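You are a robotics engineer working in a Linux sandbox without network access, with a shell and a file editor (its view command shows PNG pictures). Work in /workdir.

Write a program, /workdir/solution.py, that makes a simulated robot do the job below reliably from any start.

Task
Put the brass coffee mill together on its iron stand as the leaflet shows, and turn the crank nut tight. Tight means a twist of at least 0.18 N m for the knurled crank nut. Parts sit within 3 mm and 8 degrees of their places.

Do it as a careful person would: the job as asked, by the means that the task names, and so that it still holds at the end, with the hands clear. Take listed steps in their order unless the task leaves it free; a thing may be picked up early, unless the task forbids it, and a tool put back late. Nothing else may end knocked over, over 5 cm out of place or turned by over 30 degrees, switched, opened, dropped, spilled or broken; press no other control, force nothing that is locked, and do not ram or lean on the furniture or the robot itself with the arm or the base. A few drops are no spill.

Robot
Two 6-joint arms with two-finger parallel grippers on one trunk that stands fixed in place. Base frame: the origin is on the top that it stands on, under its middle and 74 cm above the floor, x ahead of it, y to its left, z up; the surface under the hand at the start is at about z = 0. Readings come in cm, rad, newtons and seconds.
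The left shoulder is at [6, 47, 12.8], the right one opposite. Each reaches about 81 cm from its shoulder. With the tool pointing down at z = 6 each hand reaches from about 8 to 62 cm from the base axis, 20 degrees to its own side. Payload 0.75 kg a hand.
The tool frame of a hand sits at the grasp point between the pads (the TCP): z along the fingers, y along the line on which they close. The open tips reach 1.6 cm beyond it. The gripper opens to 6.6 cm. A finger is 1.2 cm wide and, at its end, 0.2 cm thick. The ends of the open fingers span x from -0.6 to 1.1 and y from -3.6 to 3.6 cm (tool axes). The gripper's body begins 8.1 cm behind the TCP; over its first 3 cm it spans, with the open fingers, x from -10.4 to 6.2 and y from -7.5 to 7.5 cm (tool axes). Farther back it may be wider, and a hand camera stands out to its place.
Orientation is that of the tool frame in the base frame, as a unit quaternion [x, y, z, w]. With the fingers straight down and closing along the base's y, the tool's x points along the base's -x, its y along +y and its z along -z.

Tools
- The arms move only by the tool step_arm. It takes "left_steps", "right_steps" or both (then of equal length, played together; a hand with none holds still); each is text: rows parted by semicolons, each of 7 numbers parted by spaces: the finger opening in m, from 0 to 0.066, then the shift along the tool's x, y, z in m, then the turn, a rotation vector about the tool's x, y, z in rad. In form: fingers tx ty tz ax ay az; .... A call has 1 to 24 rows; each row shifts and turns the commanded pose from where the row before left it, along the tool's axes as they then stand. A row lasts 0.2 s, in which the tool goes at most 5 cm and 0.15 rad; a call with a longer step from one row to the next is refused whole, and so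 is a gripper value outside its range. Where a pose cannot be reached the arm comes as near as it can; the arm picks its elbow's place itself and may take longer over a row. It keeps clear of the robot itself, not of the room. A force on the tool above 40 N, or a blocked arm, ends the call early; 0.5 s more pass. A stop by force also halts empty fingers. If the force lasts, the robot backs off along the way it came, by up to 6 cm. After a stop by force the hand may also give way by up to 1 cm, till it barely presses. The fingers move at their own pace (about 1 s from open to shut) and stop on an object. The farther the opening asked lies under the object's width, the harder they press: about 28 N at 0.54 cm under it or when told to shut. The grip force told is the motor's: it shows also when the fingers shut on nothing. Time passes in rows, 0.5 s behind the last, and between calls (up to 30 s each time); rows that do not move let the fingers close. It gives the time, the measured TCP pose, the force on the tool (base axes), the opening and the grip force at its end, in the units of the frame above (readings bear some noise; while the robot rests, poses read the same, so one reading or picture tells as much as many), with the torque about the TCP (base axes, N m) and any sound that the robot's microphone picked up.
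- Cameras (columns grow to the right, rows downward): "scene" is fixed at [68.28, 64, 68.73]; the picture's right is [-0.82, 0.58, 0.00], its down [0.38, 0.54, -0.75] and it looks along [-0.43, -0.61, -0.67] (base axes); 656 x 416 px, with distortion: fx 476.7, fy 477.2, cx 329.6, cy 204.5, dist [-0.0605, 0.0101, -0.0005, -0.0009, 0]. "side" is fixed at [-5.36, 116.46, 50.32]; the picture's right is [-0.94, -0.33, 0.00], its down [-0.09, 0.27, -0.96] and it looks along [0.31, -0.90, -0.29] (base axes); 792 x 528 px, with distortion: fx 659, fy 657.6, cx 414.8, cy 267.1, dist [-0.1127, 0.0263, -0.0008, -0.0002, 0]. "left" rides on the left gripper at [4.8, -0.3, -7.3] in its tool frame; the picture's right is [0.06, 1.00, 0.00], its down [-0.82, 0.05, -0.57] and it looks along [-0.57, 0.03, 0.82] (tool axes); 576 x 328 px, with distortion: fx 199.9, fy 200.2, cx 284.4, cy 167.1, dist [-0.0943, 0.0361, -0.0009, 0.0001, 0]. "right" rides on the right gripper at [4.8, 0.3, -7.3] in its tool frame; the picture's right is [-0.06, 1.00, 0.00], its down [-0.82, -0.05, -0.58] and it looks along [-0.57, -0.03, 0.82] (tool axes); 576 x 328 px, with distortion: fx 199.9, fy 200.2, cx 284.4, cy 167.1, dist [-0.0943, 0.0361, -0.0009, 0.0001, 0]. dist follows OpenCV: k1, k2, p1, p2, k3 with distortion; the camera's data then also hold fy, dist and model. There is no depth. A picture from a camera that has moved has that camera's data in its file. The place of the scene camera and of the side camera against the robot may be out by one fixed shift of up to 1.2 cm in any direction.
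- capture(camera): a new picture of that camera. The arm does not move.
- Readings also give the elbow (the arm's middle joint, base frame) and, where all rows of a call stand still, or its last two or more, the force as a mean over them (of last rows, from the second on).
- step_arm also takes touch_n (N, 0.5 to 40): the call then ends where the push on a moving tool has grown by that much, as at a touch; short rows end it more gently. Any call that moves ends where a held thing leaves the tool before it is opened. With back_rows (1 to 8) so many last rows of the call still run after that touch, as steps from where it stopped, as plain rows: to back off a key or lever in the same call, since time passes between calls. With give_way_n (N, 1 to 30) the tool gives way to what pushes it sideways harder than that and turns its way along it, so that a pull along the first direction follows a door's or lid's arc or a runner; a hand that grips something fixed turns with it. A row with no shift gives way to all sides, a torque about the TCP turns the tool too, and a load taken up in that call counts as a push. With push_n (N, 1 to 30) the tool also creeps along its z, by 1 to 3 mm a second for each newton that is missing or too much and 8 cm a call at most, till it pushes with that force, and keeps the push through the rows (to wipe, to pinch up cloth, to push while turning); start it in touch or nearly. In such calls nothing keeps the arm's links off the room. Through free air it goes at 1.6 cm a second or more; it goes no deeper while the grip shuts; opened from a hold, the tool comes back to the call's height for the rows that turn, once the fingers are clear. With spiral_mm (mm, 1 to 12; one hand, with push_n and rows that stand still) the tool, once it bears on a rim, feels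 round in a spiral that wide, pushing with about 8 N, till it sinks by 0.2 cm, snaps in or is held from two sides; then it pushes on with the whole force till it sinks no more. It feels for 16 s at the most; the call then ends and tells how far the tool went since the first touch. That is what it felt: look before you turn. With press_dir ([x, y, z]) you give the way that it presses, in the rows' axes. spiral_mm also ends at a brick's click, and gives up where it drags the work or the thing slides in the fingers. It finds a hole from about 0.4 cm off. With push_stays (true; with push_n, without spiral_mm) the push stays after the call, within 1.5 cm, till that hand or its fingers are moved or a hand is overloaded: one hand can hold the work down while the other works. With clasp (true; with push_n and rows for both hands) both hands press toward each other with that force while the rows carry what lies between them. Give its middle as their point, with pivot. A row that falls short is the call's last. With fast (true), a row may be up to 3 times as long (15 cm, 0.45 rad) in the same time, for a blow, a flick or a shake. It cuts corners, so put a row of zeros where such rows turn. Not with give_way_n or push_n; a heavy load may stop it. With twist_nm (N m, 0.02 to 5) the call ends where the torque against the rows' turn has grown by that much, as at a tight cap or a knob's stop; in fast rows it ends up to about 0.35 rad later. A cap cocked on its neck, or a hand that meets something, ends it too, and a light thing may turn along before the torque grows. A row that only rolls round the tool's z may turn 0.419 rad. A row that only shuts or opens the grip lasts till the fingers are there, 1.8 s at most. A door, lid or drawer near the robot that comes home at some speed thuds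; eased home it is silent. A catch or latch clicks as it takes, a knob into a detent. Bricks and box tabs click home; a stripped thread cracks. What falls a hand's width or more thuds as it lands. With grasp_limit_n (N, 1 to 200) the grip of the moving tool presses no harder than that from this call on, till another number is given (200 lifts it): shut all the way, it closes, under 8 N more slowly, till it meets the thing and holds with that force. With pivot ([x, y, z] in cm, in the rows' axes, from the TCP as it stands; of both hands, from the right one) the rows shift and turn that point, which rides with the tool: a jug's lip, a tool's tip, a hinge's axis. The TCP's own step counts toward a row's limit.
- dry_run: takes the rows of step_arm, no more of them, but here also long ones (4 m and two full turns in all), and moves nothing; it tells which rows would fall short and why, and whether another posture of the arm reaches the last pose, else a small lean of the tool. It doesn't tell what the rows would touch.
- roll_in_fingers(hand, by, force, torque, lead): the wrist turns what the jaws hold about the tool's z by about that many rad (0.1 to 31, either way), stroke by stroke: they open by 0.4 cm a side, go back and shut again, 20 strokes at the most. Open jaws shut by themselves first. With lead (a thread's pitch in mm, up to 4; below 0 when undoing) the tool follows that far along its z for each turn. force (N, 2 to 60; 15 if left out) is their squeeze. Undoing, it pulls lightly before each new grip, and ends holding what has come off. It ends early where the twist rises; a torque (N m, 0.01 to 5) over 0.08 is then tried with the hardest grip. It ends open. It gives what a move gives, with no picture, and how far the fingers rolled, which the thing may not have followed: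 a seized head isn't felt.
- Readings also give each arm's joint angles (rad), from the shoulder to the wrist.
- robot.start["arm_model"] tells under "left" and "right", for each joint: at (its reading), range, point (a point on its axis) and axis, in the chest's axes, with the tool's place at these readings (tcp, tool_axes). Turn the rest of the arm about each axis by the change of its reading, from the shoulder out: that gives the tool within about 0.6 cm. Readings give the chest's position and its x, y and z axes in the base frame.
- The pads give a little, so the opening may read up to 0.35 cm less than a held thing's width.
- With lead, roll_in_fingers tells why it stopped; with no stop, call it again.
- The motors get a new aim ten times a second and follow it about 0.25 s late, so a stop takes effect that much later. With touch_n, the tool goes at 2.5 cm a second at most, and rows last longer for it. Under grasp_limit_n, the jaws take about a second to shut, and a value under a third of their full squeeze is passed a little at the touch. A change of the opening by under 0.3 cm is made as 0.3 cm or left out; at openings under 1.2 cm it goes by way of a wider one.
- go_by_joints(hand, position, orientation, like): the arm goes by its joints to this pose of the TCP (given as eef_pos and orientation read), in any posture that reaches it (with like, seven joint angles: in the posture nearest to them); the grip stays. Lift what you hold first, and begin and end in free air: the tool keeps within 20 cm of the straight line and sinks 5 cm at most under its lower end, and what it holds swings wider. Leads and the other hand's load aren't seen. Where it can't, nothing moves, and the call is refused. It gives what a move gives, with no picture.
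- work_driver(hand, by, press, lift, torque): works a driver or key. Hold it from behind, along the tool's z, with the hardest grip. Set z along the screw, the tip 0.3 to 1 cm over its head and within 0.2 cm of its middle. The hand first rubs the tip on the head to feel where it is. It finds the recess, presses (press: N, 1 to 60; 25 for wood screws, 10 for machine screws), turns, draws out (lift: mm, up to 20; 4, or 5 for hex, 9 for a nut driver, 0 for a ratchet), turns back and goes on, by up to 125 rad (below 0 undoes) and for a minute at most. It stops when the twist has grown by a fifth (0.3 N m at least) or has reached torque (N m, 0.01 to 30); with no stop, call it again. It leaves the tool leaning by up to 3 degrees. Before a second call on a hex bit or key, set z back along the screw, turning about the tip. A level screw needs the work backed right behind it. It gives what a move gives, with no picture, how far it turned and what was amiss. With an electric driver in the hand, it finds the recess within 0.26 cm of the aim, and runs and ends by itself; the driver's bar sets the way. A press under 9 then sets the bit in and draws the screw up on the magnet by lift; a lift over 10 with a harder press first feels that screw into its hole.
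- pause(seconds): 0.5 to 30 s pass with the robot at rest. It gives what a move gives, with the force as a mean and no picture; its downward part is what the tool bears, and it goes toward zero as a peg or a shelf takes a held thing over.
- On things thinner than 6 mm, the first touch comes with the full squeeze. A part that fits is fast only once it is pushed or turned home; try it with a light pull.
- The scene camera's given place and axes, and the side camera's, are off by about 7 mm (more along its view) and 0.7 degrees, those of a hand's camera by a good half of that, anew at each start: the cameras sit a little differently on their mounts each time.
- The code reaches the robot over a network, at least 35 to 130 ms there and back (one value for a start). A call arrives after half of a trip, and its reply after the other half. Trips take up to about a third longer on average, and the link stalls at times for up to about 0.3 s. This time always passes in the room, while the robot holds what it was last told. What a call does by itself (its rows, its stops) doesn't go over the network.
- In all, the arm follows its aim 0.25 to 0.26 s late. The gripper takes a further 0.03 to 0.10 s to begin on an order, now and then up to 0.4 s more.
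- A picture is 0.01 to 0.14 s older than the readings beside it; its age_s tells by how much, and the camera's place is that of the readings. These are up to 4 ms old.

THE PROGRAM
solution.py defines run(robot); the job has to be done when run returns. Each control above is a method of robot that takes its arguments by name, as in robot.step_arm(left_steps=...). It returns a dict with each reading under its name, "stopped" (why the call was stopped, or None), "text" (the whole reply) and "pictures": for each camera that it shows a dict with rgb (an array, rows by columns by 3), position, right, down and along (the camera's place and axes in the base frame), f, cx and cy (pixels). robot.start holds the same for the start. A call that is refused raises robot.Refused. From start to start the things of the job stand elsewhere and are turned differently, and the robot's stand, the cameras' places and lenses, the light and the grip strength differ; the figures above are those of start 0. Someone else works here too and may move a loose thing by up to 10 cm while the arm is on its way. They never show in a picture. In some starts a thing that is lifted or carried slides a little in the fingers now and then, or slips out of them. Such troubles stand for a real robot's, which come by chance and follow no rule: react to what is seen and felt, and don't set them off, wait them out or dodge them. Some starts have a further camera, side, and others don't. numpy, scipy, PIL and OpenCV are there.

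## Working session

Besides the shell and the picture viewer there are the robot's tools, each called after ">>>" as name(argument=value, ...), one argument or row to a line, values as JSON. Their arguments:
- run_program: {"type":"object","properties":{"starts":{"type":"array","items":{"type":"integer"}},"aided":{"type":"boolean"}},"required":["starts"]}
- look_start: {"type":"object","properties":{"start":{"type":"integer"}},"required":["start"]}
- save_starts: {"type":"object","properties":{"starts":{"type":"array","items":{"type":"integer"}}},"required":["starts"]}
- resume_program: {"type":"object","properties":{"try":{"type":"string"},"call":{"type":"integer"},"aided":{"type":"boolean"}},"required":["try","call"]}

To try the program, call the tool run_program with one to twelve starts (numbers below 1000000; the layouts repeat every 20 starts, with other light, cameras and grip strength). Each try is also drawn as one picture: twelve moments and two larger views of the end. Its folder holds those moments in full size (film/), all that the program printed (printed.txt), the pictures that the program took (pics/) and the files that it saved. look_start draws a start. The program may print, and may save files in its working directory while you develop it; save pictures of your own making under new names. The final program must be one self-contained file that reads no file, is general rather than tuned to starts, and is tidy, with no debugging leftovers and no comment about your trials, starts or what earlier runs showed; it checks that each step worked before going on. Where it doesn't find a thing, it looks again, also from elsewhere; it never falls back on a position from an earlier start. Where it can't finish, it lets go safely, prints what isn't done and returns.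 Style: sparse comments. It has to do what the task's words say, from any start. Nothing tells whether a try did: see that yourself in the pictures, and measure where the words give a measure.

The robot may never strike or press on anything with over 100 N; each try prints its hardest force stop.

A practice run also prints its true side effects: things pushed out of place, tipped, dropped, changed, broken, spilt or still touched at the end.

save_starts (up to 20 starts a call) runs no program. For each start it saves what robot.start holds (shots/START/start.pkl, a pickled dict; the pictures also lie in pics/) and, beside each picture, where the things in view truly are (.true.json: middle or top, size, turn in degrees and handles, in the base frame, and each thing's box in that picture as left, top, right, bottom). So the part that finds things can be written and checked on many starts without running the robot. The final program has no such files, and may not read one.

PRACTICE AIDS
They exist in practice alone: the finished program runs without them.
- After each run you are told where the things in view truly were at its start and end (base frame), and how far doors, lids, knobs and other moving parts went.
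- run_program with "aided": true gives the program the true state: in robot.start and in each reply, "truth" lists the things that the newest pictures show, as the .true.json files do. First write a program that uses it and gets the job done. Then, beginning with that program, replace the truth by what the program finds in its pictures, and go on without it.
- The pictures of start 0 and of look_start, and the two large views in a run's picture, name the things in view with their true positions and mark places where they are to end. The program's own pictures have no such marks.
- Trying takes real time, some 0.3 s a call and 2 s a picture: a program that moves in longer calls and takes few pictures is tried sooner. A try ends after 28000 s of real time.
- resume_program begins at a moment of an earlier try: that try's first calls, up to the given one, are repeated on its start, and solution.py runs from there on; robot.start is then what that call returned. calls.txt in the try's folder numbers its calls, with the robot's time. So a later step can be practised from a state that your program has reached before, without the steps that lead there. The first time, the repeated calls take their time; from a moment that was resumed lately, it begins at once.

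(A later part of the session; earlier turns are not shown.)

```bash
cd /workdir && cat src/a_geom.py src/b_shapes.py src/b_sizes.py
```

```text
"""Assembles the brass coffee mill on its stand and tightens the crank nut. Lengths are in cm."""
import collections
import copy
import functools
import itertools

import cv2
import numpy as np
from scipy.spatial.transform import Rotation

rng = np.random.default_rng(0)
UP = np.array([0.0, 0.0, 1.0])
DEG = np.pi / 180


class Trouble(Exception):
    """A step did not work out."""


class Lost(Trouble):
    """A part is not where it was, or no longer in the fingers."""

    def __init__(self, name, place, fell=False):
        super().__init__(('the %s has fallen' if fell else 'the %s is not where it was') % name)
        self.name, self.place, self.fell = name, place, fell


# ---------------------------------------------------------------- geometry

def unit(v):
    return v / (np.linalg.norm(v, axis=-1, keepdims=True) + 1e-12)


def norm(v):
    return float(np.linalg.norm(v))


def wrap(a, period=2 * np.pi):
    return (a + period / 2) % period - period / 2


def rot(v):
    return cv2.Rodrigues(np.array(v, float))[0]


def rotvec(R):
    return Rotation.from_matrix(R).as_rotvec()


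def rot_y(a):
    c, s = np.cos(a), np.sin(a)
    return np.array([[c, 0, s], [0, 1, 0], [-s, 0, c]])


def rot_z(a):
    c, s = np.cos(a), np.sin(a)
    return np.array([[c, -s, 0], [s, c, 0], [0, 0, 1]])


def pose(p=(0, 0, 0), R=np.eye(3)):
    T = np.eye(4)
    T[:3, :3], T[:3, 3] = R, p
    return T


def inv(T):
    return pose(-T[:3, :3].T @ T[:3, 3], T[:3, :3].T)


def apply(T, P):
    return np.asarray(P, float) @ T[:3, :3].T + T[:3, 3]


def raised(T, dz):
    return pose((0, 0, dz)) @ T


def backed(T, distance):
    return T @ pose((0, 0, -distance))


def nudged(T, d):
    """T shifted by d[:3] and turned about its own origin by d[3:]."""
    return pose(T[:3, 3] + d[:3], rot(d[3:]) @ T[:3, :3])


def swing(a, b):
    """The shortest rotation that takes direction a to direction b."""
    k = np.cross(a, b)
    return rot(unit(k) * np.arctan2(norm(k), np.dot(a, b)))


def tilt(T):
    return float(np.arccos(np.clip(T[2, 2], -1, 1)))


def toppled(T):
    return tilt(T) > 50 * DEG


def level(yaw):
    return np.array([np.cos(yaw), np.sin(yaw), 0.0])


def circle(count):
    return np.array([level(2 * np.pi * k / count) for k in range(count)])


def attitude(yaw, lean):
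    """Tool axes with the fingers down, leaning out towards yaw, and closing on a level line."""
    return rot_z(yaw) @ rot_y(np.pi - lean)


def facing(R):
    """The way that a tool with these axes leans out."""
    return np.arctan2(R[1, 1], R[0, 1]) - np.pi / 2


# ---------------------------------------------------------------- shapes

class Lathe:
    """A solid of revolution about an upright axis; outline is (radius, height), anticlockwise."""

    def __init__(self, outline, at=(0, 0, 0), brass=True):
        self.outline, self.at, self.brass = outline, np.array(at, float), brass
        self.a = np.array(outline, float)
        self.e = np.roll(self.a, -1, 0) - self.a
        self.n = unit(self.e[:, ::-1] * [1, -1])

    def moved(self, dz):
        return Lathe(self.outline, self.at + dz * UP, self.brass)

    def lowest(self, up):
        return (self.a @ (-norm(up[:2]), up[2])).min() + self.at @ up

    def hits(self, eye, D):
        """For each ray eye + t D and each face, the least t at which they meet."""
        c, a, e, n = eye - self.at, self.a, self.e, self.n
        w = (n * a).sum(1)
        u0, u1, k = w - n[:, 1] * c[2], -n[:, 1] * D[:, 2:], n[:, 0] ** 2
        A = k * (D[:, :2] ** 2).sum(1)[:, None] - u1 * u1
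        B = k * (D[:, :2] @ c[:2])[:, None] - u0 * u1
        disc = B * B - A * (k * (c[:2] @ c[:2]) - u0 * u0)
        out = np.full(A.shape, np.inf)
        with np.errstate(all='ignore'):
            for sign in (1, -1):
                t = (sign * np.sqrt(np.maximum(disc, 0)) - B) / A
                r, z = np.hypot(c[0] + t * D[:, :1], c[1] + t * D[:, 1:2]), c[2] + t * D[:, 2:]
                f = ((r - a[:, 0]) * e[:, 0] + (z - a[:, 1]) * e[:, 1]) / (e * e).sum(1)
                on = (f >= 0) & (f <= 1) & (t > 0) & (np.abs(r * n[:, 0] + z * n[:, 1] - w) < 1e-3)
                out = np.where(on & (t < out), t, out)
        return out

    def lines(self, eye, density):
        """Points on outlines and creases as seen from the eye, their tangents, and which are outlines."""
        c = eye - self.at
        far, towards = np.hypot(c[0], c[1]) + 1e-9, np.arctan2(c[1], c[0])
        for (r, z), e, n1, n2 in zip(self.a, self.e, np.roll(self.n, 1, 0), self.n):
            step = np.hypot(far, c[2] - z) / density
            if r > 0:
                phi = np.linspace(0, 2 * np.pi, max(12, int(2 * np.pi * r / step)), endpoint=False)
                f1, f2 = (n[0] * (far * np.cos(phi) - r) + n[1] * (c[2] - z) > 0 for n in (n1, n2))
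                outline = (f1 != f2) & (n1[0] * n2[1] > n1[1] * n2[0])
                keep = outline | (f1 & f2 & (n1 @ n2 < 0.6))
                cos, sin = np.cos(phi[keep] + towards), np.sin(phi[keep] + towards)
                yield np.c_[r * cos, r * sin, z + 0 * cos] + self.at, np.c_[-sin, cos, 0 * cos], outline[keep]
            if n2[0] > 0.02 and abs(r - n2[1] * (c[2] - z) / n2[0]) < far:
                half = np.arccos((r - n2[1] * (c[2] - z) / n2[0]) / far)
                count = max(1, round(norm(e) / step))
                f = (np.arange(count) + 0.5) / count
                for phi in (towards + half, towards - half):
                    out = np.array([np.cos(phi), np.sin(phi)])
                    yield (np.c_[np.outer(r + f * e[0], out), z + f * e[1]] + self.at,
                           np.tile(unit(np.r_[e[0] * out, e[1]]), (count, 1)), np.ones(count, bool))


def outside(*excess):
    """Signed distance from a solid, given how far points lie beyond each of its bounds."""
    return np.sqrt(sum(np.maximum(e, 0) ** 2 for e in excess)) + np.minimum(functools.reduce(np.maximum, excess), 0)


class Drum:
    def __init__(self, radius, height, x=0.0):
        self.radius, self.height, self.x = radius, height, x

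    def distance(self, P):
        x, y, z = P.T
        return outside(np.hypot(x - self.x, y) - self.radius, np.abs(z - self.height / 2) - self.height / 2)

    def skin(self):
        heights = np.linspace(0, self.height, int(self.height / 2.5) + 2)
        return np.vstack([circle(12) * self.radius + (self.x, 0, z) for z in heights])


class Box:
    def __init__(self, low, high, brass=True):
        self.low, self.high, self.brass = np.array(low, float), np.array(high, float), brass

    def moved(self, dz):
        return Box(self.low + dz * UP, self.high + dz * UP, self.brass)

    def lowest(self, up):
        return np.minimum(self.low * up, self.high * up).sum()

    def distance(self, P):
        return outside(*(np.abs(P - (self.low + self.high) / 2) - (self.high - self.low) / 2).T)

    def skin(self):
        P = np.array(list(itertools.product(*(np.linspace(a, b, int((b - a) / 2.6) + 2)
                                              for a, b in zip(self.low, self.high)))))
        return P[self.distance(P) > -0.01]

    def hits(self, eye, D):
        a, b = (self.low - eye) / (D + 1e-12), (self.high - eye) / (D + 1e-12)
        near, far = np.minimum(a, b).max(1), np.maximum(a, b).min(1)
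        return np.where((near < far)[:, None], np.c_[near, far], np.inf)

    def lines(self, eye, density):
        ends = np.array([self.low, self.high])
        facing = np.array([eye < self.low, eye > self.high])
        for axis, s1, s2 in itertools.product(range(3), (0, 1), (0, 1)):
            i, j = (axis + 1) % 3, (axis + 2) % 3
            if facing[s1, i] or facing[s2, j]:
                count = max(1, round(np.ptp(ends[:, axis]) * density / norm(eye - ends.mean(0))))
                P = np.zeros((count, 3))
                P[:, i], P[:, j] = ends[s1, i], ends[s2, j]
                P[:, axis] = np.linspace(*ends[:, axis], 2 * count + 1)[1::2]
                yield P, np.tile(np.eye(3)[axis], (count, 1)), np.full(count, facing[s1, i] != facing[s2, j])


class Shape:
    def __init__(self, *solids):
        self.solids = solids

    def skin(self):
        return np.vstack([solid.skin() for solid in self.solids])

    def lowest(self, T):
        return T[2, 3] + min(solid.lowest(T[2, :3]) for solid in self.solids)

    def distance(self, T, P):
        P = apply(inv(T), P)
        return functools.reduce(np.minimum, (solid.distance(P) for solid in self.solids))

    def hits(self, eye, P):
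        return np.hstack([solid.hits(eye, P - eye) for solid in self.solids])

    def first_hit(self, eye, P):
        """How far along the way from the eye to each point the shape is first met."""
        return self.hits(eye, P).min(1)

    def edges(self, eye, density):
        """Visible edge points, their tangents and weights, and which of them bound brass."""
        lines = [(*line, np.full(len(line[0]), solid.brass)) for solid in self.solids
                 for line in solid.lines(eye, density)]
        P, tangent, outline, brass = (np.concatenate(column) for column in zip(*lines))
        gap = (self.hits(eye, P) - 1) * np.linalg.norm(P - eye, axis=1)[:, None]
        visible = gap.min(1) > -0.12
        outer = outline & ~((gap > 0.25) & np.isfinite(gap)).any(1)
        return P[visible], tangent[visible], (0.4 + 0.3 * outline + 0.3 * outer)[visible], (brass & outer)[visible]


# Each part's origin is the middle of its foot; the crank's is that of its hub, with its bar along x.
SHAPES = {
    'stand': Shape(Lathe([(0, 0), (5.5, 0), (5.5, 1.1), (5.2, 1.4), (3.5, 1.4), (3.2, 3.6), (2.8, 3.6), (2.65, 3.3),
                          (2.65, 1.4), (0, 1.4)], brass=False)),
    'cup': Shape(Lathe([(0, 0), (2.45, 0), (2.55, 0.1), (2.55, 4.8), (2.34, 4.8), (2.34, 0.3), (0, 0.3)])),
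    'housing': Shape(Lathe([(1.95, 0), (2.08, 0), (2.25, 0.3), (2.25, 0.8), (2.55, 0.8), (2.55, 2.6), (2.3, 2.6),
                            (2.3, 1.6), (1.95, 1)]),
                     Lathe([(0.55, 0), (1.2, 0), (1.2, 1.2), (0.65, 1.2), (0.55, 0.95)])),
    'spindle': Shape(Lathe([(0, 0), (0.45, 0), (0.45, 1), (1.4, 1), (1.4, 1.2), (0.7, 3.07), (0.5, 3.07), (0.5, 12),
                            (0.42, 12), (0.42, 12.85), (0.29, 12.85), (0.29, 13.55), (0.2, 13.7), (0, 13.7)],
                           brass=False)),
    'ring': Shape(Lathe([(1.5, 0), (2.12, 0), (2.2, 0.1), (2.2, 2.23), (2.1, 2.4), (1.7, 2.4)], brass=False)),
    'barrel': Shape(Lathe([(2.31, 0), (2.55, 0), (2.55, 7), (2.31, 7)])),
    'bearing': Shape(Lathe([(1.9, 0), (2.1, 0), (2.25, 0.3), (2.25, 0.6), (2.55, 0.6), (2.55, 1), (1.9, 1)]),
                     Lathe([(0.53, 0), (0.9, 0), (0.9, 2.6), (0.78, 2.8), (0.53, 2.8)])),
    'cover': Shape(Lathe([(1, 0), (2.55, 0), (2.55, 0.8), (2.39, 1.15), (1.98, 1.45), (1.15, 1.7), (0.95, 1.7)])),
    'crank': Shape(Lathe([(0, 0), (1.06, 0), (1.06, 0.95), (0, 0.95)]), Box((0.9, -0.57, 0), (7.75, 0.57, 0.32)),
                   Box((-0.36, -0.36, 0.94), (0.36, 0.36, 0.96), brass=False),
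                   Lathe([(0, 0.32), (0.64, 0.32), (0.98, 0.9), (0.98, 2.65), (0.6, 3.3), (0, 3.3)], (7.27, 0, 0))),
    'nut': Shape(Lathe([(0, 0), (0.9, 0), (0.9, 0.22), (1.3, 0.22), (1.3, 1.25), (0.9, 1.55), (0.45, 1.75), (0, 1.8)])),
}
SIZE = {'stand': (5.5, 3.6), 'cup': (2.55, 4.8), 'housing': (2.55, 2.6), 'spindle': (1.4, 13.7), 'ring': (2.2, 2.4),
        'barrel': (2.55, 7.0), 'bearing': (2.55, 2.8), 'cover': (2.55, 1.7), 'crank': (1.06, 3.3), 'nut': (1.3, 1.8)}

# For a part that has toppled: the angles about its x axis at which it can lie, the point to take it by, its width
# there, and the tilt from which it still falls back on its foot.
Fallen = collections.namedtuple('Fallen', 'angles handle width steady')
FALLEN = {
    'cup': Fallen((90, 180), (0, 0, 2.6), 5.1, 20),
    'housing': Fallen((90, 180), (0, 0, 1.6), 5.1, 30),
    'spindle': Fallen((95,), (0, 0, 5.5), 1.0, -1),
    'ring': Fallen((90, 180), (0, 0, 1.2), 4.4, 30),
    'barrel': Fallen((90, 180), (0, 0, 3.5), 5.1, 10),
    'bearing': Fallen((134, 180), (0, 0, 0.8), 5.1, 45),
    'cover': Fallen((90, 150, 180), (0, 0, 0.5), 5.1, 70),
    'crank': Fallen((90, -90), (7.27, 0, 1.9), 2.0, 5),
    'nut': Fallen((90, 150, 180), (0, 0, 0.85), 2.55, 30),
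}

# A finger's outline as its camera sees it, in the tool frame with the jaws shut, and the rest of what it hides.
FINGER = np.array([(1.88, 2.57, -3.76), (0.86, 0.04, 1.63), (-0.11, -0.01, 1.5), (-2.6, 0.7, -5.07)])
FINGER_SHADE = np.array([(2.6, 4.5, -4.6), (-3.2, 1.0, -6.5), (-1.0, 6.0, -6.5)])
PAD = np.array([0.35, 0.0, 1.1])
FINGERTIP = np.array([0.7, 0.0, 1.6])


@functools.lru_cache(None)
def gripper(width):
    """Boxes in the tool frame that enclose the gripper."""
    boxes = [Box((-2.6, -7.5, -10.5), (2.2, 7.5, -8.1)), Box((-10.4, -2.4, -14), (-2.6, 2.4, -10)),
             Box((2.2, -1.8, -10.5), (6.2, 1.8, -7.2)), Box((-3.6, -3.6, -23), (3.6, 3.6, -10.5))]
    for x0, x1, thick, z0, z1 in ((-0.3, 0.9, 0.4, 0.7, 1.6), (-0.9, 1.3, 1.1, -0.8, 0.7),
                                  (-1.7, 1.7, 2.0, -2.8, -0.8), (-2.8, 2.4, 3.0, -8.1, -2.8)):
        boxes += [Box((x0, y, z0), (x1, y + thick, z1)) for y in (width / 2, -width / 2 - thick)]
    return Shape(*boxes)


# Plain solids that enclose each part, for keeping clear of it.
BULK = {name: Shape(Drum(*size)) for name, size in SIZE.items()}
BULK.update(stand=Shape(Drum(5.5, 1.4), Drum(3.5, 3.6)), spindle=Shape(Drum(1.4, 3), Drum(0.5, 13.7)),
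            crank=Shape(Drum(1.06, 0.95), Box((0.9, -0.57, 0), (7.3, 0.57, 0.32)), Drum(1, 3.3, 7.27)))
```

```bash
cd /workdir && cat src/c_vision.py src/c_wdetect.py
```

```text
# ---------------------------------------------------------------- vision

class View:
    """A picture with its lens data; T is the camera's pose."""

    def __init__(self, pic):
        self.img = pic['rgb'].astype(np.float32)
        u, _, vt = np.linalg.svd(np.column_stack([pic['right'], pic['down'], pic['along']]))
        self.T = pose(pic['position'], u @ vt)
        self.f = np.array([pic['f'], pic.get('fy', pic['f'])], float)
        self.c = np.array([pic['cx'], pic['cy']], float)
        self.dist = np.array(pic.get('dist', np.zeros(5)), float)
        self.size = np.array(self.img.shape[1::-1])
        self.hidden = np.zeros(self.img.shape[:2], np.float32)

    def project(self, P):
        q = (P - self.T[:3, 3]) @ self.T[:3, :3]
        z = np.maximum(q[..., 2], 1e-2)
        x, y = q[..., 0] / z, q[..., 1] / z
        r2 = np.minimum(x * x + y * y, 5.0)
        k1, k2, p1, p2, k3 = self.dist
        g = 1 + r2 * (k1 + r2 * (k2 + r2 * k3))
        return np.stack([x * g + 2 * p1 * x * y + p2 * (r2 + 2 * x * x),
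                         y * g + p1 * (r2 + 2 * y * y) + 2 * p2 * x * y], -1) * self.f + self.c

    def rays(self, uv):
        K = np.array([[self.f[0], 0, self.c[0]], [0, self.f[1], self.c[1]], [0, 0, 1]])
        n = cv2.undistortPointsIter(np.array(uv, float).reshape(-1, 1, 2), K, self.dist, None, None, (3, 20, 1e-6))
        return unit(np.c_[n.reshape(-1, 2), np.ones(len(n))]) @ self.T[:3, :3].T

    def at(self, img, uv):
        uv = np.asarray(uv, np.float32)
        grid = uv.reshape(-1, uv.shape[-2], 2)
        out = cv2.remap(img, grid, None, cv2.INTER_LINEAR, borderMode=cv2.BORDER_REPLICATE)
        return out.reshape(uv.shape[:-1] + img.shape[2:])

    def shows(self, uv, behind_fingers=True):
        inside = ((uv > 2) & (uv < self.size - 3)).all(-1)
        return inside & (self.at(self.hidden, uv) < 0.5) if behind_fingers else inside

    def mask_fingers(self, tool, width):
        for side in (-1, 1):
            outline = np.vstack([FINGER_SHADE[0], FINGER, FINGER_SHADE[1:]]) * [1, side, 1] + [0, side * width / 2, 0]
            fine = np.vstack([np.linspace(a, b, 8) for a, b in zip(outline, np.roll(outline, -1, 0))])
            cv2.fillPoly(self.hidden, [np.rint(self.project(apply(tool, fine))).astype(np.int32)], 1.0)
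        self.hidden = cv2.dilate(self.hidden, np.ones((5, 5), np.uint8))


class Fit:
    """A shape's pose in one picture, with its information matrix and the share of its edges found."""

    def __init__(self, T, info, score, seen):
        self.T, self.info, self.score, self.seen = T, info, score, seen


def tint(rgb):
    return (rgb[..., 0] - rgb[..., 2]) / (rgb[..., 0] + rgb[..., 2] + 20)


def edge_strength(view, uv, normal, brass, reach):
    """Strength and likelihood of an edge along each normal, every half pixel from -reach to reach."""
    s = np.arange(-reach - 1, reach + 1.01, 0.5)
    line = uv[:, None] + normal[:, None] * s[:, None]
    along = (normal[:, ::-1] * [1, -1])[:, None]
    before, on, after = (view.at(view.img, line + k * along) for k in (-1.2, 0, 1.2))
    I = (before + on + after) / 3
    across = np.linalg.norm(I[:, 3:-1] - I[:, 1:-3], axis=2)
    sideways = np.linalg.norm((after - before)[:, 2:-2], axis=2)
    gain = 10 / np.sqrt(I[:, 2:-2].mean(2) + 10)
    clean, light, colour = np.maximum(across - 0.5 * sideways, 0) * gain, I ** np.float32(1.3), tint(I)
    shadow = brass[:, None] * np.maximum(1 - np.abs(colour[:, 4:] - colour[:, :-4]) / 0.16, 0)
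    return np.linalg.norm(light[:, 3:-1] - light[:, 1:-3], axis=2), clean / (clean + 15) * (1 - 0.65 * shadow)


def fit(view, shape, T, spread, others=(), held=False, tries=1500):
    """Fits a shape's edges to a picture; spread is a root of the covariance of the guess T, turns in its own axes."""
    spread = np.diag(spread) if np.ndim(spread) == 1 else spread
    spread = np.vstack([spread[:3], T[:3, :3] @ spread[3:]])
    prior = np.linalg.inv(spread @ spread.T)
    moved = np.zeros(6)
    reach = None
    for last in (0, 0, 0, 0, 1):
        eye = view.T[:3, 3]
        P, tangent, weight, brass = shape.edges(apply(inv(T), eye), view.f[0] / (3.0 if reach is None else 2.0))
        P, tangent = apply(T, P), tangent @ T[:3, :3].T
        uv = view.project(P)
        ok = view.shows(uv, not held) if len(P) else np.zeros(0, bool)
        for other, where in others:
            ok[ok] = other.first_hit(apply(inv(where), eye), apply(inv(where), P[ok])) > 0.98
        if ok.sum() < 12:
            return Fit(T, np.zeros((6, 6)), 0.0, 0)
        P, tangent, weight, uv = P[ok], tangent[ok], weight[ok], uv[ok]
        normal = unit(view.project(P + 0.01 * tangent) - uv)[:, ::-1] * [1, -1]
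        J = np.stack([((view.project(P + 0.01 * e) - uv) * normal).sum(1) * 100 for e in np.eye(3)], 1)
        J = np.c_[J, np.cross(P - T[:3, 3], J)]
        sway = np.sqrt(((J @ spread) ** 2).sum(1).mean())
        reach = int(np.clip(2.5 * sway + 2, 3, 30)) if reach is None else max(2, reach // 3)
        strength, likely = edge_strength(view, uv, normal, brass[ok], reach)
        d = np.zeros(6)
        if reach > 2:
            offsets = np.arange(len(P)) * likely.shape[1]
            scale = min(1.0, reach / (2.5 * sway))
            for level in range(4):
                guesses = d + rng.normal(size=(tries, 6)) @ spread.T * scale * 0.55 ** level
                guesses[0] = d
                table = cv2.GaussianBlur(likely, (0, 1), max(0.5, reach / 4 * 0.55 ** level)) * weight[:, None]
                index = np.clip(2 * (guesses @ J.T + reach) + 0.5, 0, likely.shape[1] - 1).astype(np.int32)
                cost = (((guesses + moved) @ prior) * (guesses + moved)).sum(1)
                d = guesses[(table.take(index + offsets).sum(1) / weight.sum() - 0.003 * cost).argmax()]
        a, b, c = strength[:, :-2], strength[:, 1:-1], strength[:, 2:]
        peak = (b > a) & (b >= c)
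        place = (np.arange(1, b.shape[1] + 1) + peak * 0.5 * (a - c) / np.minimum(a - 2 * b + c, -1e-6)) / 2 - reach
        for width in (1.5, 1.0, 0.7, 0.7, 0.55, 0.55):
            p = peak * likely[:, 1:-1] ** 2 * np.exp(-0.5 * ((place - (J @ d)[:, None]) / width) ** 2)
            total = p.sum(1) + 1e-9
            w = weight * total / (total + 0.08)
            info = (J * w[:, None]).T @ J
            d = np.linalg.solve(info + prior, J.T @ (w * (p * place).sum(1) / total) - prior @ moved)
        moved += d
        T = nudged(T, d)
        if reach == 2 and np.abs(J @ d).max() < 0.7:
            break
    result = Fit(T, info, w.sum() / weight.sum(), weight.sum())
    result.uv, result.w = uv + normal * (J @ d)[:, None], w / weight  # DEV
    return result


def find_fingers(views, width):
    """Shift of the fingers from where the camera's given mount puts them; views are in the tool frame."""
    P, tangent = [], []
    for side in (-1, 1):
        corners = FINGER * [1, side, 1] + [0, side * width / 2, 0]
        for a, b, n in zip(corners, corners[1:], (24, 6, 24)):
            P.append(np.linspace(a, b, n + 2)[1:-1])
            tangent.append(np.tile(unit(a - b) * side, (n, 1)))
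    P, tangent = np.vstack(P), np.vstack(tangent)
    view, light = views[0], np.mean([np.sqrt(v.img.max(2)) for v in views], 0)
    normal = unit(view.project(P + 0.01 * tangent) - view.project(P))[:, ::-1] * [1, -1]
    shift = np.zeros(3)
    for spread, gap in ((0.5, 4), (0.2, 2.5), (0.08, 1.5), (0.03, 0.8), (0.012, 0.6)):
        guesses = shift + rng.normal(size=(2000, 3)) * spread
        uv = view.project(P + guesses[:, None])
        contrast = np.clip(view.at(light, uv + normal * gap) - view.at(light, uv - normal * gap), -3, 6).mean(1)
        shift = guesses[contrast.argmax()]
    return shift


BOARD_TOP = 1.2
IRON = ('stand', 'spindle', 'ring')
# The radius of the dark blob that a part makes on the table, and the heights at which its middle may appear.
BLOBS = {'stand': (5.5, [1.5]), 'cup': (2.5, [2.4, 3.8]), 'housing': (2.5, [1.4, 2.2]), 'spindle': (1.3, [1.5]),
         'ring': (2.5, [1.2]), 'barrel': (2.5, [1.5, 2.8, 4.1, 5.4, 6.7]), 'bearing': (2.5, [1.1]),
         'cover': (2.5, [0.7]), 'crank': (1.3, [1.7]), 'nut': (1.3, [0.9])}
SHAFTS = {'spindle': np.linspace((0, 0, 4), (0, 0, 13), 10), 'crank': np.linspace((0, 0, 0.16), (5.5, 0, 0.16), 10)}
# What likeness a clear view of each part gives: some have edges that seldom show.
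FULL_LIKENESS = {'stand': 0.4, 'cup': 0.38, 'housing': 0.33, 'spindle': 0.3, 'ring': 0.38, 'barrel': 0.38,
                 'bearing': 0.28, 'cover': 0.41, 'crank': 0.38, 'nut': 0.43}


def table_grid(step, z):
    X, Y = np.meshgrid(np.arange(-2, 60, step), np.arange(-48, 48, step))
    return np.dstack([X, Y, np.full(X.shape, z)])


def on_plane(view, uv, z):
    eye, ray = view.T[:3, 3], view.rays(uv)[0]
    return eye + ray * (z - eye[2]) / ray[2]


def steeply_seen(view, P, limit=2.1):
    eye = view.T[:3, 3]
    return view.shows(view.project(P)) & (np.linalg.norm(P - eye, axis=-1) < limit * (eye[2] - P[..., 2]))


def whiteness(view, P):
    """1 where these points show the board, -1 on the wooden table, 0 on anything dark or unseen."""
    uv = view.project(P)
    rgb = view.at(view.img, uv)
    return np.clip((0.19 - tint(rgb)) / 0.05, -1, 1) * (rgb[..., 2] > 55) * view.shows(uv)


def dark_blobs(view, radius):
    """Pixels where something of about this radius lies on the table. Brass and iron are dark in blue."""
    P = table_grid(radius / 4, 2.2)
    uv, valid = view.project(P), steeply_seen(view, P).astype(np.float32)
    dark = -np.log(view.at(view.img, uv)[..., 2] + 25) * valid
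    inner, outer = (cv2.GaussianBlur(dark, (0, 0), s) / (cv2.GaussianBlur(valid, (0, 0), s) + 1e-6) for s in (2.4, 5))
    contrast = (inner - outer) * valid
    return uv[(contrast > 0.13) & (contrast >= cv2.dilate(contrast, np.ones((7, 7))))]


def likeness(view, name, found):
    """How well a fit's edges and colours agree with the named part, and how much of it is in view."""
    if found.score < 0.4:
        return 0.0
    eye, shape, back = view.T[:3, 3], SHAPES[name], inv(found.T)
    uv = view.project(apply(found.T, shape.edges(apply(back, eye), 60)[0]))
    grid = np.dstack(np.meshgrid(*np.linspace(uv.min(0), uv.max(0), 20).T)).reshape(-1, 2)
    inside = grid[np.isfinite(shape.first_hit(apply(back, eye), apply(back, eye + view.rays(grid))))]
    shown = view.shows(inside) if len(inside) else np.zeros(1, bool)
    if shown.mean() < 0.4:
        return 0.0
    rgb = view.at(view.img, inside[shown])
    colour, dark = np.median(tint(rgb)), np.clip((105 - rgb[:, 2]) / 40, 0, 1).mean()
    factors = [shown.mean() / 0.4 - 1, (0.4 - colour if name in IRON else colour - 0.2) / 0.1,
               dark / (0.25 if name == 'spindle' else 0.85 if name == 'stand' else 0.5) * 2 - 1]
    return (found.score - 0.4) * np.prod(np.clip(factors, 0, 1))


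def evidence(view, name, found):
    """What speaks for one pose of a part against its others. The barrel's tulips have their stems at its foot."""
    weight = found.seen * max(0, found.score - (0.2 if name == 'cup' else 0.4))
    if name == 'barrel':
        eye = apply(inv(found.T), view.T[:3, 3])
        arc = 2.55 * np.array([level(np.arctan2(eye[1], eye[0]) + a) for a in np.linspace(-0.9, 0.9, 40)])
        uv = view.project(apply(found.T, arc + np.outer((1.55, 1.8, 2.05, 4.95, 5.2, 5.45), UP)[:, None]))
        light = np.log(view.at(view.img, uv)[..., 0] + 10)
        rough = np.abs(light[:, 4:] + light[:, :-4] - 2 * light[:, 2:-2]).reshape(2, -1).mean(1)
        weight *= 1 + 0.5 * (view.shows(uv).mean() > 0.9) * (rough[0] - rough[1]) / rough.sum()
    return weight


def standing_guesses(view, name, uv):
    """Poses in which the named part could stand at this pixel: level, or slanting off the board's edge."""
    radius, heights = BLOBS[name]
    ways = circle(24)
    for height in heights:
        foot = on_plane(view, uv, BOARD_TOP + height) - height * UP
        if name == 'crank':
            bars = view.project(foot + 0.2 * UP - ways[:, None] * np.linspace(2.5, 7.5, 8)[:, None])
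            for i in np.argsort(view.at(view.img, bars)[..., 2].mean(1))[:2]:
                yield pose(foot - 7.27 * ways[i], rot_z(np.arctan2(ways[i, 1], ways[i, 0])))
            continue
        white = whiteness(view, foot + ways * (radius + 2))
        yield pose(on_plane(view, uv, height + BOARD_TOP * (white.mean() > -0.2)) - height * UP)
        if name != 'spindle' and (white > 0.5).sum() > 2 and (white < -0.5).sum() > 4:
            R = rot(np.cross(unit((white - white.mean()) @ ways), UP) * min(0.42, 1.2 / radius))
            yield pose(on_plane(view, uv, height + 0.8) - height * R[:, 2], R)


def ridge(view, line):
    """How much darker the picture is along these points than on both sides of them."""
    across = np.outer((-1.3, -0.35, 0, 0.35, 1.3), unit(np.cross(line[-1] - line[0], UP)))
    blue = view.at(view.img, view.project(line[:, None] + across))[..., 2]
    return np.clip(blue[:, ::4].min(1) - blue[:, 1:4].min(1), 0, 50).mean()


def toppled_guesses(view, name, uv):
    """Poses in which the named part could lie at this pixel after a fall."""
    floor = BOARD_TOP * (whiteness(view, on_plane(view, uv, 2) + 4 * circle(24)).mean() > -0.2)
    for angle in FALLEN[name].angles:
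        T = pose(R=rot((angle * DEG, 0, 0))) @ pose(-blob_middle(name))
        middle = on_plane(view, uv, floor - SHAPES[name].lowest(T))
        count = 72 if name in SHAFTS else 1 if angle == 180 else 12
        poses = [pose(middle, rot_z(2 * np.pi * k / count)) @ T for k in range(count)]
        if name in SHAFTS:
            marks = np.array([ridge(view, apply(T, SHAFTS[name])) for T in poses])
            marks *= (marks >= np.roll(marks, 1)) & (marks >= np.roll(marks, -1))
            poses = [poses[k] for k in np.argsort(-marks)[:2]]
        yield from poses


def blob_middle(name):
    return np.array((0, 0, 1.8) if name == 'spindle' else FALLEN[name].handle)


def guess_spread(view, name, T):
    ray = unit(T[:3, 3] - view.T[:3, 3])
    lean = 0.05 + 0.15 * tilt(T) if not toppled(T) else 0.05 if name in SHAFTS else 0.15
    spread = np.diag([0.18 * BLOBS[name][0]] * 3 + [lean] * 2 + [turn_spread(name, 0.1)])
    spread[:3, :3] += np.outer(ray, ray)
    if toppled(T):
        spread[:3, 3:] = T[:3, :3] @ np.cross(blob_middle(name), spread[3:, 3:]).T
    return spread


def floors(view, name, T):
    """The lowest and highest that a part's foot can be here, going by what it is seen to lie on."""
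    if toppled(T):
        return np.array([0, BOARD_TOP + 0.2]) + T[2, 3] - SHAPES[name].lowest(T)
    if name == 'spindle':
        return BOARD_TOP + 0.4, BOARD_TOP + 0.4
    white = whiteness(view, T[:3, 3] + circle(24) * (8.5 if name == 'crank' else BLOBS[name][0] + 1.2))
    board, table = (white > 0.5).sum(), (white < -0.5).sum()
    if board > 11 and table < 3:
        return BOARD_TOP, BOARD_TOP
    return (0.0, 0.0) if table > 15 and board == 0 else (0.0, BOARD_TOP + 0.4)


class Sighting:
    """A part's pose relative to the camera of one picture."""

    def __init__(self, view, name, found):
        self.arm, self.q, self.name, self.seen = view.arm, view.q, name, inv(view.T) @ found.T
        self.picture = id(view.q)
        self.likeness, self.floors = likeness(view, name, found), floors(view, name, found.T)
        blur = np.linalg.inv(found.info / 4 + 1e-3 * np.eye(6))
        self.info = np.linalg.inv(blur + np.diag([0.12, 0.12, 0.12, 0.009, 0.009, 0.009]) ** 2)
        self.height_doubt = min(np.sqrt(blur[2, 2]), 1.0)

    @property
    def T(self):
        return self.arm.camera(self.q) @ self.seen


def detect(view, names, fallen=()):
    """Sightings of the named parts at the dark blobs of a picture; the fallen ones may lie any way up."""
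    found, view.T = [], view.arm.camera(view.q)
    for radius in sorted({BLOBS[name][0] for name in names}):
        for uv in dark_blobs(view, radius):
            inside = on_plane(view, uv, 2.2) + radius * np.vstack([0.25 * circle(6), 0.6 * circle(10)])
            greyest, yellowest = np.percentile(tint(view.at(view.img, view.project(inside))), (25, 75))
            for name in names:
                coloured = greyest < 0.45 if name in IRON else yellowest > 0.2 or name == 'crank'
                if BLOBS[name][0] != radius or not coloured:
                    continue
                for T in [*standing_guesses(view, name, uv), *(toppled_guesses(view, name, uv) if name in fallen else ())]:
                    match = fit(view, SHAPES[name], T, guess_spread(view, name, T), tries=600)
                    if match.score > 0.45:
                        found.append(Sighting(view, name, match))
    return [sighting for sighting in found if sighting.likeness > 0.03]


def turn_spread(name, angle):
    return angle if name == 'crank' else 1e-3
```

```bash
cd /workdir && cat src/d_arm.py src/e_map.py
```

```text
# ---------------------------------------------------------------- arm

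UPPER, FORE, HAND, KINK = 30.594, 30.0, 19.97, 0.1974
Q_LOW = np.array([-2.9, -1.6, 0.5, -2.0, 0.3, -2.9])
Q_HIGH = np.array([2.9, 1.17, 2.75, 2.0, 2.12, 2.9])
SLACK = np.array([5, 9, 7, 1.5, 1, 2.5]) * 1e-3  # how far friction lets each joint trail
# Doubt about the joints' zeros, their sag under gravity and the turn of the camera on its mount.
FLAW_SD = np.array([0.02, 0.02, 0.025, 0.05, 0.04, 0.05, 0.02, 0.02, 0.015, 0.008, 0.008, 0.008])


def chain(shoulder, q):
    """The tool's pose, and a point and the direction of each joint's axis."""
    A = rot_z(q[0])
    F = A @ rot_y(q[1] + q[2])
    G = F @ rot_z(q[3])
    R = G @ rot_y(q[4]) @ rot_z(q[5])
    elbow = shoulder + A @ rot_y(q[1] + KINK)[:, 2] * UPPER
    wrist = elbow + F[:, 2] * FORE
    return (pose(wrist + R[:, 2] * HAND, R), np.array([shoulder, shoulder, elbow, wrist, wrist, wrist]),
            np.array([UP, A[:, 1], A[:, 1], F[:, 2], G[:, 1], R[:, 2]]))


def solve(shoulder, T):
    """Joint angles for a tool pose, elbow up; the arm is stretched out where the pose is too far."""
    w = T[:3, 3] - T[:3, 2] * HAND - shoulder
    d = np.clip(norm(w), 2.0, UPPER + FORE)
    turn, slope = np.arctan2(w[1], w[0]), np.arctan2(np.hypot(w[0], w[1]), w[2])
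    a = slope - np.arccos(min(1, (UPPER ** 2 + d * d - FORE ** 2) / (2 * UPPER * d)))
    b = slope + np.arccos(min(1, (FORE ** 2 + d * d - UPPER ** 2) / (2 * FORE * d)))
    M = (rot_z(turn) @ rot_y(b)).T @ T[:3, :3]
    return np.array([turn, a - KINK, b - a + KINK, np.arctan2(M[1, 2], M[0, 2]),
                     np.arccos(np.clip(M[2, 2], -1, 1)), np.arctan2(M[2, 1], -M[2, 0])])


def flaw_basis(q):
    """How the joints' true angles depend on the arm's flaws."""
    B = np.eye(6, 9)
    B[1, 6] = (UPPER * np.sin(q[1] + KINK) + FORE * np.sin(q[1] + q[2])) / 50
    B[2, 7] = np.sin(q[1] + q[2])
    B[4, 8] = np.sin(q[1] + q[2] + q[4])
    return B


def strain(q):
    """How awkward a posture is; infinite beyond the joints' ranges."""
    if ((q < Q_LOW) | (q > Q_HIGH)).any():
        return np.inf
    return (10 * max(0, 0.8 - q[2]) + 6 * max(0, 0.55 - q[4]) + 6 * max(0, q[4] - 1.95) + 6 * max(0, q[2] - 2.5)
            + 0.6 * q[3] ** 2 + 0.3 * q[5] ** 2)


class Arm:
    def __init__(self, robot, side):
        self.robot, self.side, self.other = robot, side, None
        self.part, self.hold, self.grip_width = None, None, 0.0
        start = robot.start
        self.shoulder = np.array(start['arm_model'][side]['point'][1]) + start['chest position']
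        self.flaws = np.zeros(12)
        self.read(start)
        self.aim, self.lag, self.way = self.q.copy(), np.zeros(6), np.zeros(6)
        self.opening = min(self.width, 6.6)
        self.view = View(start['pictures'][side])
        self.mount = self.given_mount = inv(self.reading) @ self.view.T

    def read(self, reply):
        self.reply = reply
        R = Rotation.from_quat(reply[self.side + '_orientation']).as_matrix()
        self.reading = pose(reply[self.side + '_eef_pos'], R)
        self.q = solve(self.shoulder, self.reading)
        self.width = reply[self.side + '_width']

    def true_chain(self, q):
        return chain(self.shoulder, q + flaw_basis(q) @ self.flaws[:9])

    @property
    def tool(self):
        return self.true_chain(self.q)[0]

    def camera(self, q):
        """The camera's pose, turned on its mount about the grasp point, where the fingers fix it."""
        return self.true_chain(q)[0] @ pose(R=rot(self.flaws[9:])) @ self.mount

    def jacobian(self, q, point):
        _, points, axes = self.true_chain(q)
        return np.vstack([np.cross(axes, point - points).T, axes.T])

    def joints(self, T):
        true = solve(self.shoulder, T)
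        q = true - flaw_basis(true) @ self.flaws[:9]
        return true - flaw_basis(q) @ self.flaws[:9]

    def nearest(self, T):
        """Joint angles for this pose, drawn in towards the shoulder as far as the reach demands."""
        inward = -level(self.azimuth(T[:3, 3]))
        for k in range(40):
            q = self.joints(pose(inward * k * 0.5) @ T)
            if q[2] > 0.65:
                break
        return np.clip(q, Q_LOW + 0.02, Q_HIGH - 0.02)

    def azimuth(self, point):
        return float(np.arctan2(point[1] - self.shoulder[1], point[0] - self.shoulder[0]))

    def over(self, point, lean, turn=0.0):
        return pose(point, attitude(self.azimuth(point) + turn * DEG, lean * DEG))

    def at_side(self, x, y, z, lean):
        return self.over(np.array([x, y * np.sign(self.shoulder[1]), z]), lean)

    @property
    def shape(self):
        return gripper(round(self.width if self.part else self.opening, 1))

    def skin(self, q):
        """Points on the hand, on what it holds and under the forearm."""
        T, joints, _ = self.true_chain(q)
        held = [apply(T @ self.hold, BULK[self.part].skin)] if self.part else []
        return np.vstack([apply(T, self.shape.skin), np.linspace(joints[2], joints[3], 8) - 4 * UP, *held])

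    def play(self, aims, **options):
        """Sends the arm through these joint aims, one row each; says whether it ran through."""
        rows = []
        for aim in aims:
            a, b = (chain(self.shoulder, q)[0] for q in (self.aim, aim))
            step = inv(a) @ b
            turn = rotvec(step[:3, :3])
            n = int(max(norm(step[:3, 3]) / 4.8, norm(turn) / 0.145) / (3 if options.get('fast') else 1)) + 1
            for i in range(n):
                rows.append(np.r_[self.opening / 100, rot(-turn * i / n) @ step[:3, 3] / n / 100, turn / n])
            self.aim = np.array(aim)
        for k in range(0, len(rows), 24):
            text = '; '.join(' '.join('%.7f' % v for v in row) for row in rows[k:k + 24])
            before = self.tool
            self.read(self.robot.step_arm(**{self.side + '_steps': text}, **options))
            self.other.read(self.reply)
            self.other.lag = self.other.aim - self.other.q
            if self.reply['stopped']:
                self.resync()
                self.other.resync()
            if self.part and self.width < self.grip_width - 0.7:
                name, self.part = self.part, None
                raise Lost(name, (before[:3, 3] + self.tool[:3, 3]) / 2, True)
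            if self.reply['stopped']:
                return False
        return True

    def resync(self):
        self.aim, self.lag, self.way = self.q.copy(), np.zeros(6), np.zeros(6)

    def follow(self, path, **options):
        """Moves through these joint angles, leading each joint by as much as it trails."""
        aims, last = [], self.q
        for q in path:
            way = np.where(np.abs(q - last) > 6e-4, np.sign(q - last), self.way)
            self.lag = self.lag + (way - self.way) * SLACK
            self.way, last = way, q
            aims.append(q + self.lag)
        if not self.play(aims, **options):
            return False
        if np.abs(self.aim - self.q - self.lag).max() > 0.07:
            self.play([self.q + self.lag])
            self.resync()
            return False
        self.lag = self.aim - self.q
        if np.abs(self.lag).max() > 0.1:
            self.resync()
        return True

    def ease(self, lag):
        """Takes the strain off an arm that is held up; lag is how it trailed when it was free."""
        self.lag = lag
        self.follow([self.q])

    def line(self, T, step=2.0):
        """Joint angles along the straight way to T."""
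        now = self.tool
        d = np.r_[T[:3, 3] - now[:3, 3], rotvec(T[:3, :3] @ now[:3, :3].T)]
        n = int(max(norm(d[:3]) / step, norm(d[3:]) / (0.04 * step))) + 1
        return [self.joints(nudged(now, d * (i + 1) / n)) for i in range(n)]

    def wrist_step(self, q, point, shift):
        """The change of the light wrist joints that shifts a point of the tool sideways."""
        J = self.jacobian(q, apply(self.true_chain(q)[0], point))[[0, 1, 5], 3:]
        return np.r_[0, 0, 0, np.linalg.solve(J.T @ J + 1e-3 * np.eye(3), J.T @ np.r_[shift[:2], 0])]

    def settle(self, T, point, within, height, askew=1.5 * DEG):
        """Brings a point of the tool to where it lies in the pose T. Joints stick and slip, so it gets less strict."""
        lag = self.lag
        for slack in np.linspace(1, 2.5, 12):
            if np.abs(self.lag - lag)[:5].max() > 0.05:
                return self.ease(lag)
            now = self.tool
            miss = apply(T, point) - apply(now, point)
            skew = norm(rotvec(T[:3, :3] @ now[:3, :3].T))
            if abs(miss[2]) > height * slack or norm(miss[:2]) > 0.4 or skew > askew * slack:
                self.follow(self.line(T, min(1.5, 0.1 + norm(miss) / 2.5 + 5 * skew)))
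            elif norm(miss[:2]) > within * slack:
                self.follow([self.q + self.wrist_step(self.q, point, 0.9 * miss)])
            else:
                break

    def lower(self, point, depth, mouth=None):
        """Takes a point of the tool down, this deep or until it is held up; returns how deep it got.

        It passes the mouth of an opening by the shoulder alone, since every joint that moves adds scatter."""
        top, gone, owed, lag = apply(self.tool, point), 0.0, -0.6, self.lag
        line = top if mouth is None else mouth
        while gone < depth - 0.08 and owed < 0.7:
            here = apply(self.tool, point)
            step = np.clip(depth - gone, 0.15, 1.4 if 1.0 < gone < depth - 1.6 else 0.35)
            if mouth is not None and here[2] > mouth[2] - 0.25:
                arc = self.jacobian(self.q, here)[:3, 1]
                if here[2] > mouth[2] + 0.15:
                    shift = mouth + arc * (here[2] - mouth[2]) / arc[2] - here
                    self.settle(pose(shift) @ self.tool, point, 0.04, 0.5)
                q = self.q + [0, -step / arc[2], 0, 0, 0, 0]
            else:
                q = self.joints(raised(self.tool, -step))
                q = q + self.wrist_step(q, point, 0.8 * (line - here))
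            before = top[2] - apply(self.tool, point)[2]
            free = self.follow([(self.q + q) / 2, q])
            gone = top[2] - apply(self.tool, point)[2]
            if not free:
                return gone
            owed += step - (gone - before)
            if gone - before > 0.7 * step:
                owed, lag = 0.0, self.lag
        if owed > 0.3:
            self.ease(lag)
        return gone

    def push(self, force):
        """Presses straight down for a moment and comes up again."""
        clear = self.tool[2, 3] + 0.5
        before = self.tool  # DEV
        self.play([self.aim] * 10, push_n=force, press_dir=(self.reading[:3, :3].T @ -UP).tolist())
        for rise in (force / 7 + 1, 2, 2, 0):
            note('push', (self.tool - before)[:3, 3], self.reply[self.side + '_contact_force'])  # DEV
            self.resync()
            if rise and self.tool[2, 3] < clear:
                self.play([self.nearest(raised(self.tool, rise * share)) for share in (0.33, 0.67, 1)])

    @property
    def twist(self):
        """The torque that the last joint puts into a clockwise turn, its own friction included."""
        return -float(np.dot(self.reply[self.side + '_wrist_torque'], self.reading[:3, 2]))

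    def jaws(self, opening, **options):
        self.opening = float(np.clip(opening, 0, 6.6))
        return self.play([self.aim], **options)

    def let_go(self, opening):
        self.part = None
        self.jaws(opening)
        self.follow([self.nearest(backed(self.tool, d)) for d in (1, 2, 3, 4)])

    def back_off(self):
        if self.opening < 6.6:
            self.let_go(self.opening if self.opening or self.width < 0.5 else self.width + 1.6)

    def look(self):
        view = View(self.robot.capture(camera=self.side)['pictures'][self.side])
        q = solve(self.shoulder, view.T @ inv(self.given_mount))
        self.q, self.lag = q, self.lag + self.q - q
        view.arm, view.q, view.T = self, q.copy(), self.camera(q)
        view.mask_fingers(self.tool, self.width)
        self.view = view
        return view

    def find_mount(self, views):
        for view in views:
            view.T = self.mount
        self.mount = pose(-find_fingers(views, self.width)) @ self.mount


# ---------------------------------------------------------------- map

def footprint(name, T):
    """Discs (x, y, radius) that cover a part as seen from above."""
    radius, height = SIZE[name]
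    if name == 'crank':
        ends = (0, 0, 0), (7.27, 0, 0)
    else:
        ends = (min(radius, height / 2) * UP, max(height - radius, height / 2) * UP)
    return np.c_[apply(T, np.linspace(*ends, 6))[:, :2], np.full(6, radius)]


def gap(a, b):
    return float((np.linalg.norm(a[:, None, :2] - b[:, :2], axis=2) - a[:, 2:] - b[:, 2]).min())


class Spot:
    """Where a part rests, with the sightings that say so."""

    def __init__(self, name, T, sightings=(), support=1.0):
        self.name, self.T, self.sightings, self.support = name, T, sightings, support

    @property
    def floor(self):
        known = [s.floors[0] for s in self.sightings if s.floors[0] == s.floors[1]]
        return known[0] if known and np.ptp(known) == 0 and 3 * len(known) >= len(self.sightings) else None


class Map:
    """Tells which part lies where, and learns the flaws of both arms from the same sightings."""

    def __init__(self, arms):
        self.arms, self.sightings, self.spots, self.past = arms, [], {}, []

    def candidates(self, name, doubt):
        """The likeliest spots of a part: where sightings at a possible height agree between pictures."""
        sightings = [s for s in self.sightings if s.name == name]
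        if not sightings:
            return []
        T = np.array([s.T for s in sightings])
        z, (low, high) = T[:, 2, 3], np.array([s.floors for s in sightings]).T
        worth = np.array([s.likeness for s in sightings]) / FULL_LIKENESS[name]
        worth *= np.exp(-0.5 * ((z - np.clip(z, low, high)) / np.hypot(doubt, [s.height_doubt for s in sightings])) ** 2)
        ends = np.hstack([T[:, :3, 3], 1.5 * T[:, :3, 2], 3 * T[:, :3, 0] * (name == 'crank')])
        near = np.linalg.norm(ends[:, None] - ends, axis=2) < 1 + 2 * doubt
        spots = []
        for i in np.flatnonzero(worth > 0.4):
            best = {sightings[j].picture: j for j in np.argsort(worth) if near[i, j] and worth[j] > 0.3}
            chosen = sorted(best.values(), key=lambda j: -worth[j])
            support = worth[chosen] @ (0.5 ** np.arange(1, len(chosen) + 1))
            good = [sightings[j] for j in chosen if worth[j] > 0.6 * worth[chosen[0]]]
            spots.append(Spot(name, good[0].T, good, support))
        spots.sort(key=lambda spot: -spot.support)
        kept = []
        for spot in spots:
            if all(norm(spot.T[:3, 3] - other.T[:3, 3]) > 2.5 for other in kept):
                kept.append(spot)
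        return kept[:4]

    def identify(self, names, doubt=0.4):
        """Chooses a spot for as many of these parts as it can, no two in one place."""
        choices = [[]]
        for name in names:
            options = [(spot, footprint(name, spot.T)) for spot in self.candidates(name, doubt)]
            choices += [chosen + [option] for chosen in choices for option in options
                        if all(gap(option[1], taken) > -1 for _, taken in chosen)]
            choices = sorted(choices, key=lambda chosen: -sum(spot.support for spot, _ in chosen))[:60]
        self.spots = {name: spot for name, spot in self.spots.items() if name not in names}
        self.spots.update({spot.name: spot for spot, _ in choices[0]})
        self.adjust()

    def support(self, name):
        return self.spots[name].support if name in self.spots else 0.0

    def vacate(self, name):
        """Forgets that anything lies at a part's spot, keeping what it taught about the arms."""
        if name in self.spots:
            spot = self.spots.pop(name)
            self.past.append(spot)
            area = footprint(name, spot.T)
            self.sightings = [s for s in self.sightings if gap(footprint(s.name, s.T), area) > -1]

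    def adjust(self):
        spots = [spot for spot in [*self.spots.values(), *self.past] if spot.support > 0.5 and spot.sightings]
        size = 24 + 6 * len(spots)
        for _ in range(3):
            H, g = np.eye(size) * 1e-3, np.zeros(size)
            H[:24, :24] += np.diag(np.tile(FLAW_SD, 2) ** -2)
            g[:24] -= np.concatenate([arm.flaws / FLAW_SD ** 2 for arm in self.arms])
            for k, spot in enumerate(spots):
                own = 24 + 6 * k + np.arange(6)
                H[own[3:], own[3:]] += 10
                for s in spot.sightings:
                    T, tool = s.T, s.arm.true_chain(s.q)[0]
                    miss = np.r_[spot.T[:3, 3] - T[:3, 3], np.cross(T[:3, 2], spot.T[:3, 2])]
                    unturned = np.eye(6)
                    unturned[3:, 3:] -= np.outer(T[:3, 2], T[:3, 2])
                    mount = np.vstack([np.cross(tool[:3, :3].T, T[:3, 3] - tool[:3, 3]).T, tool[:3, :3]])
                    J = unturned @ np.hstack([s.arm.jacobian(s.q, T[:3, 3]) @ flaw_basis(s.q), mount, -np.eye(6)])
                    index = np.r_[12 * self.arms.index(s.arm) + np.arange(12), own]
                    W = s.info / (1 + miss @ s.info @ miss / 12)
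                    H[np.ix_(index, index)] += J.T @ W @ J
                    g[index] += J.T @ W @ miss
                if spot.floor is not None:
                    weight = np.array([0.03, 0.002, 0.002]) ** -2
                    H[own[2:5], own[2:5]] += weight
                    g[own[2:5]] += weight * np.r_[spot.floor - spot.T[2, 3], np.cross(spot.T[:3, 2], UP)[:2]]
            d = np.linalg.solve(H, g)
            for i, arm in enumerate(self.arms):
                arm.flaws = arm.flaws + d[12 * i:12 * i + 12]
            for k, spot in enumerate(spots):
                spot.T = nudged(spot.T, d[24 + 6 * k:][:6])
```

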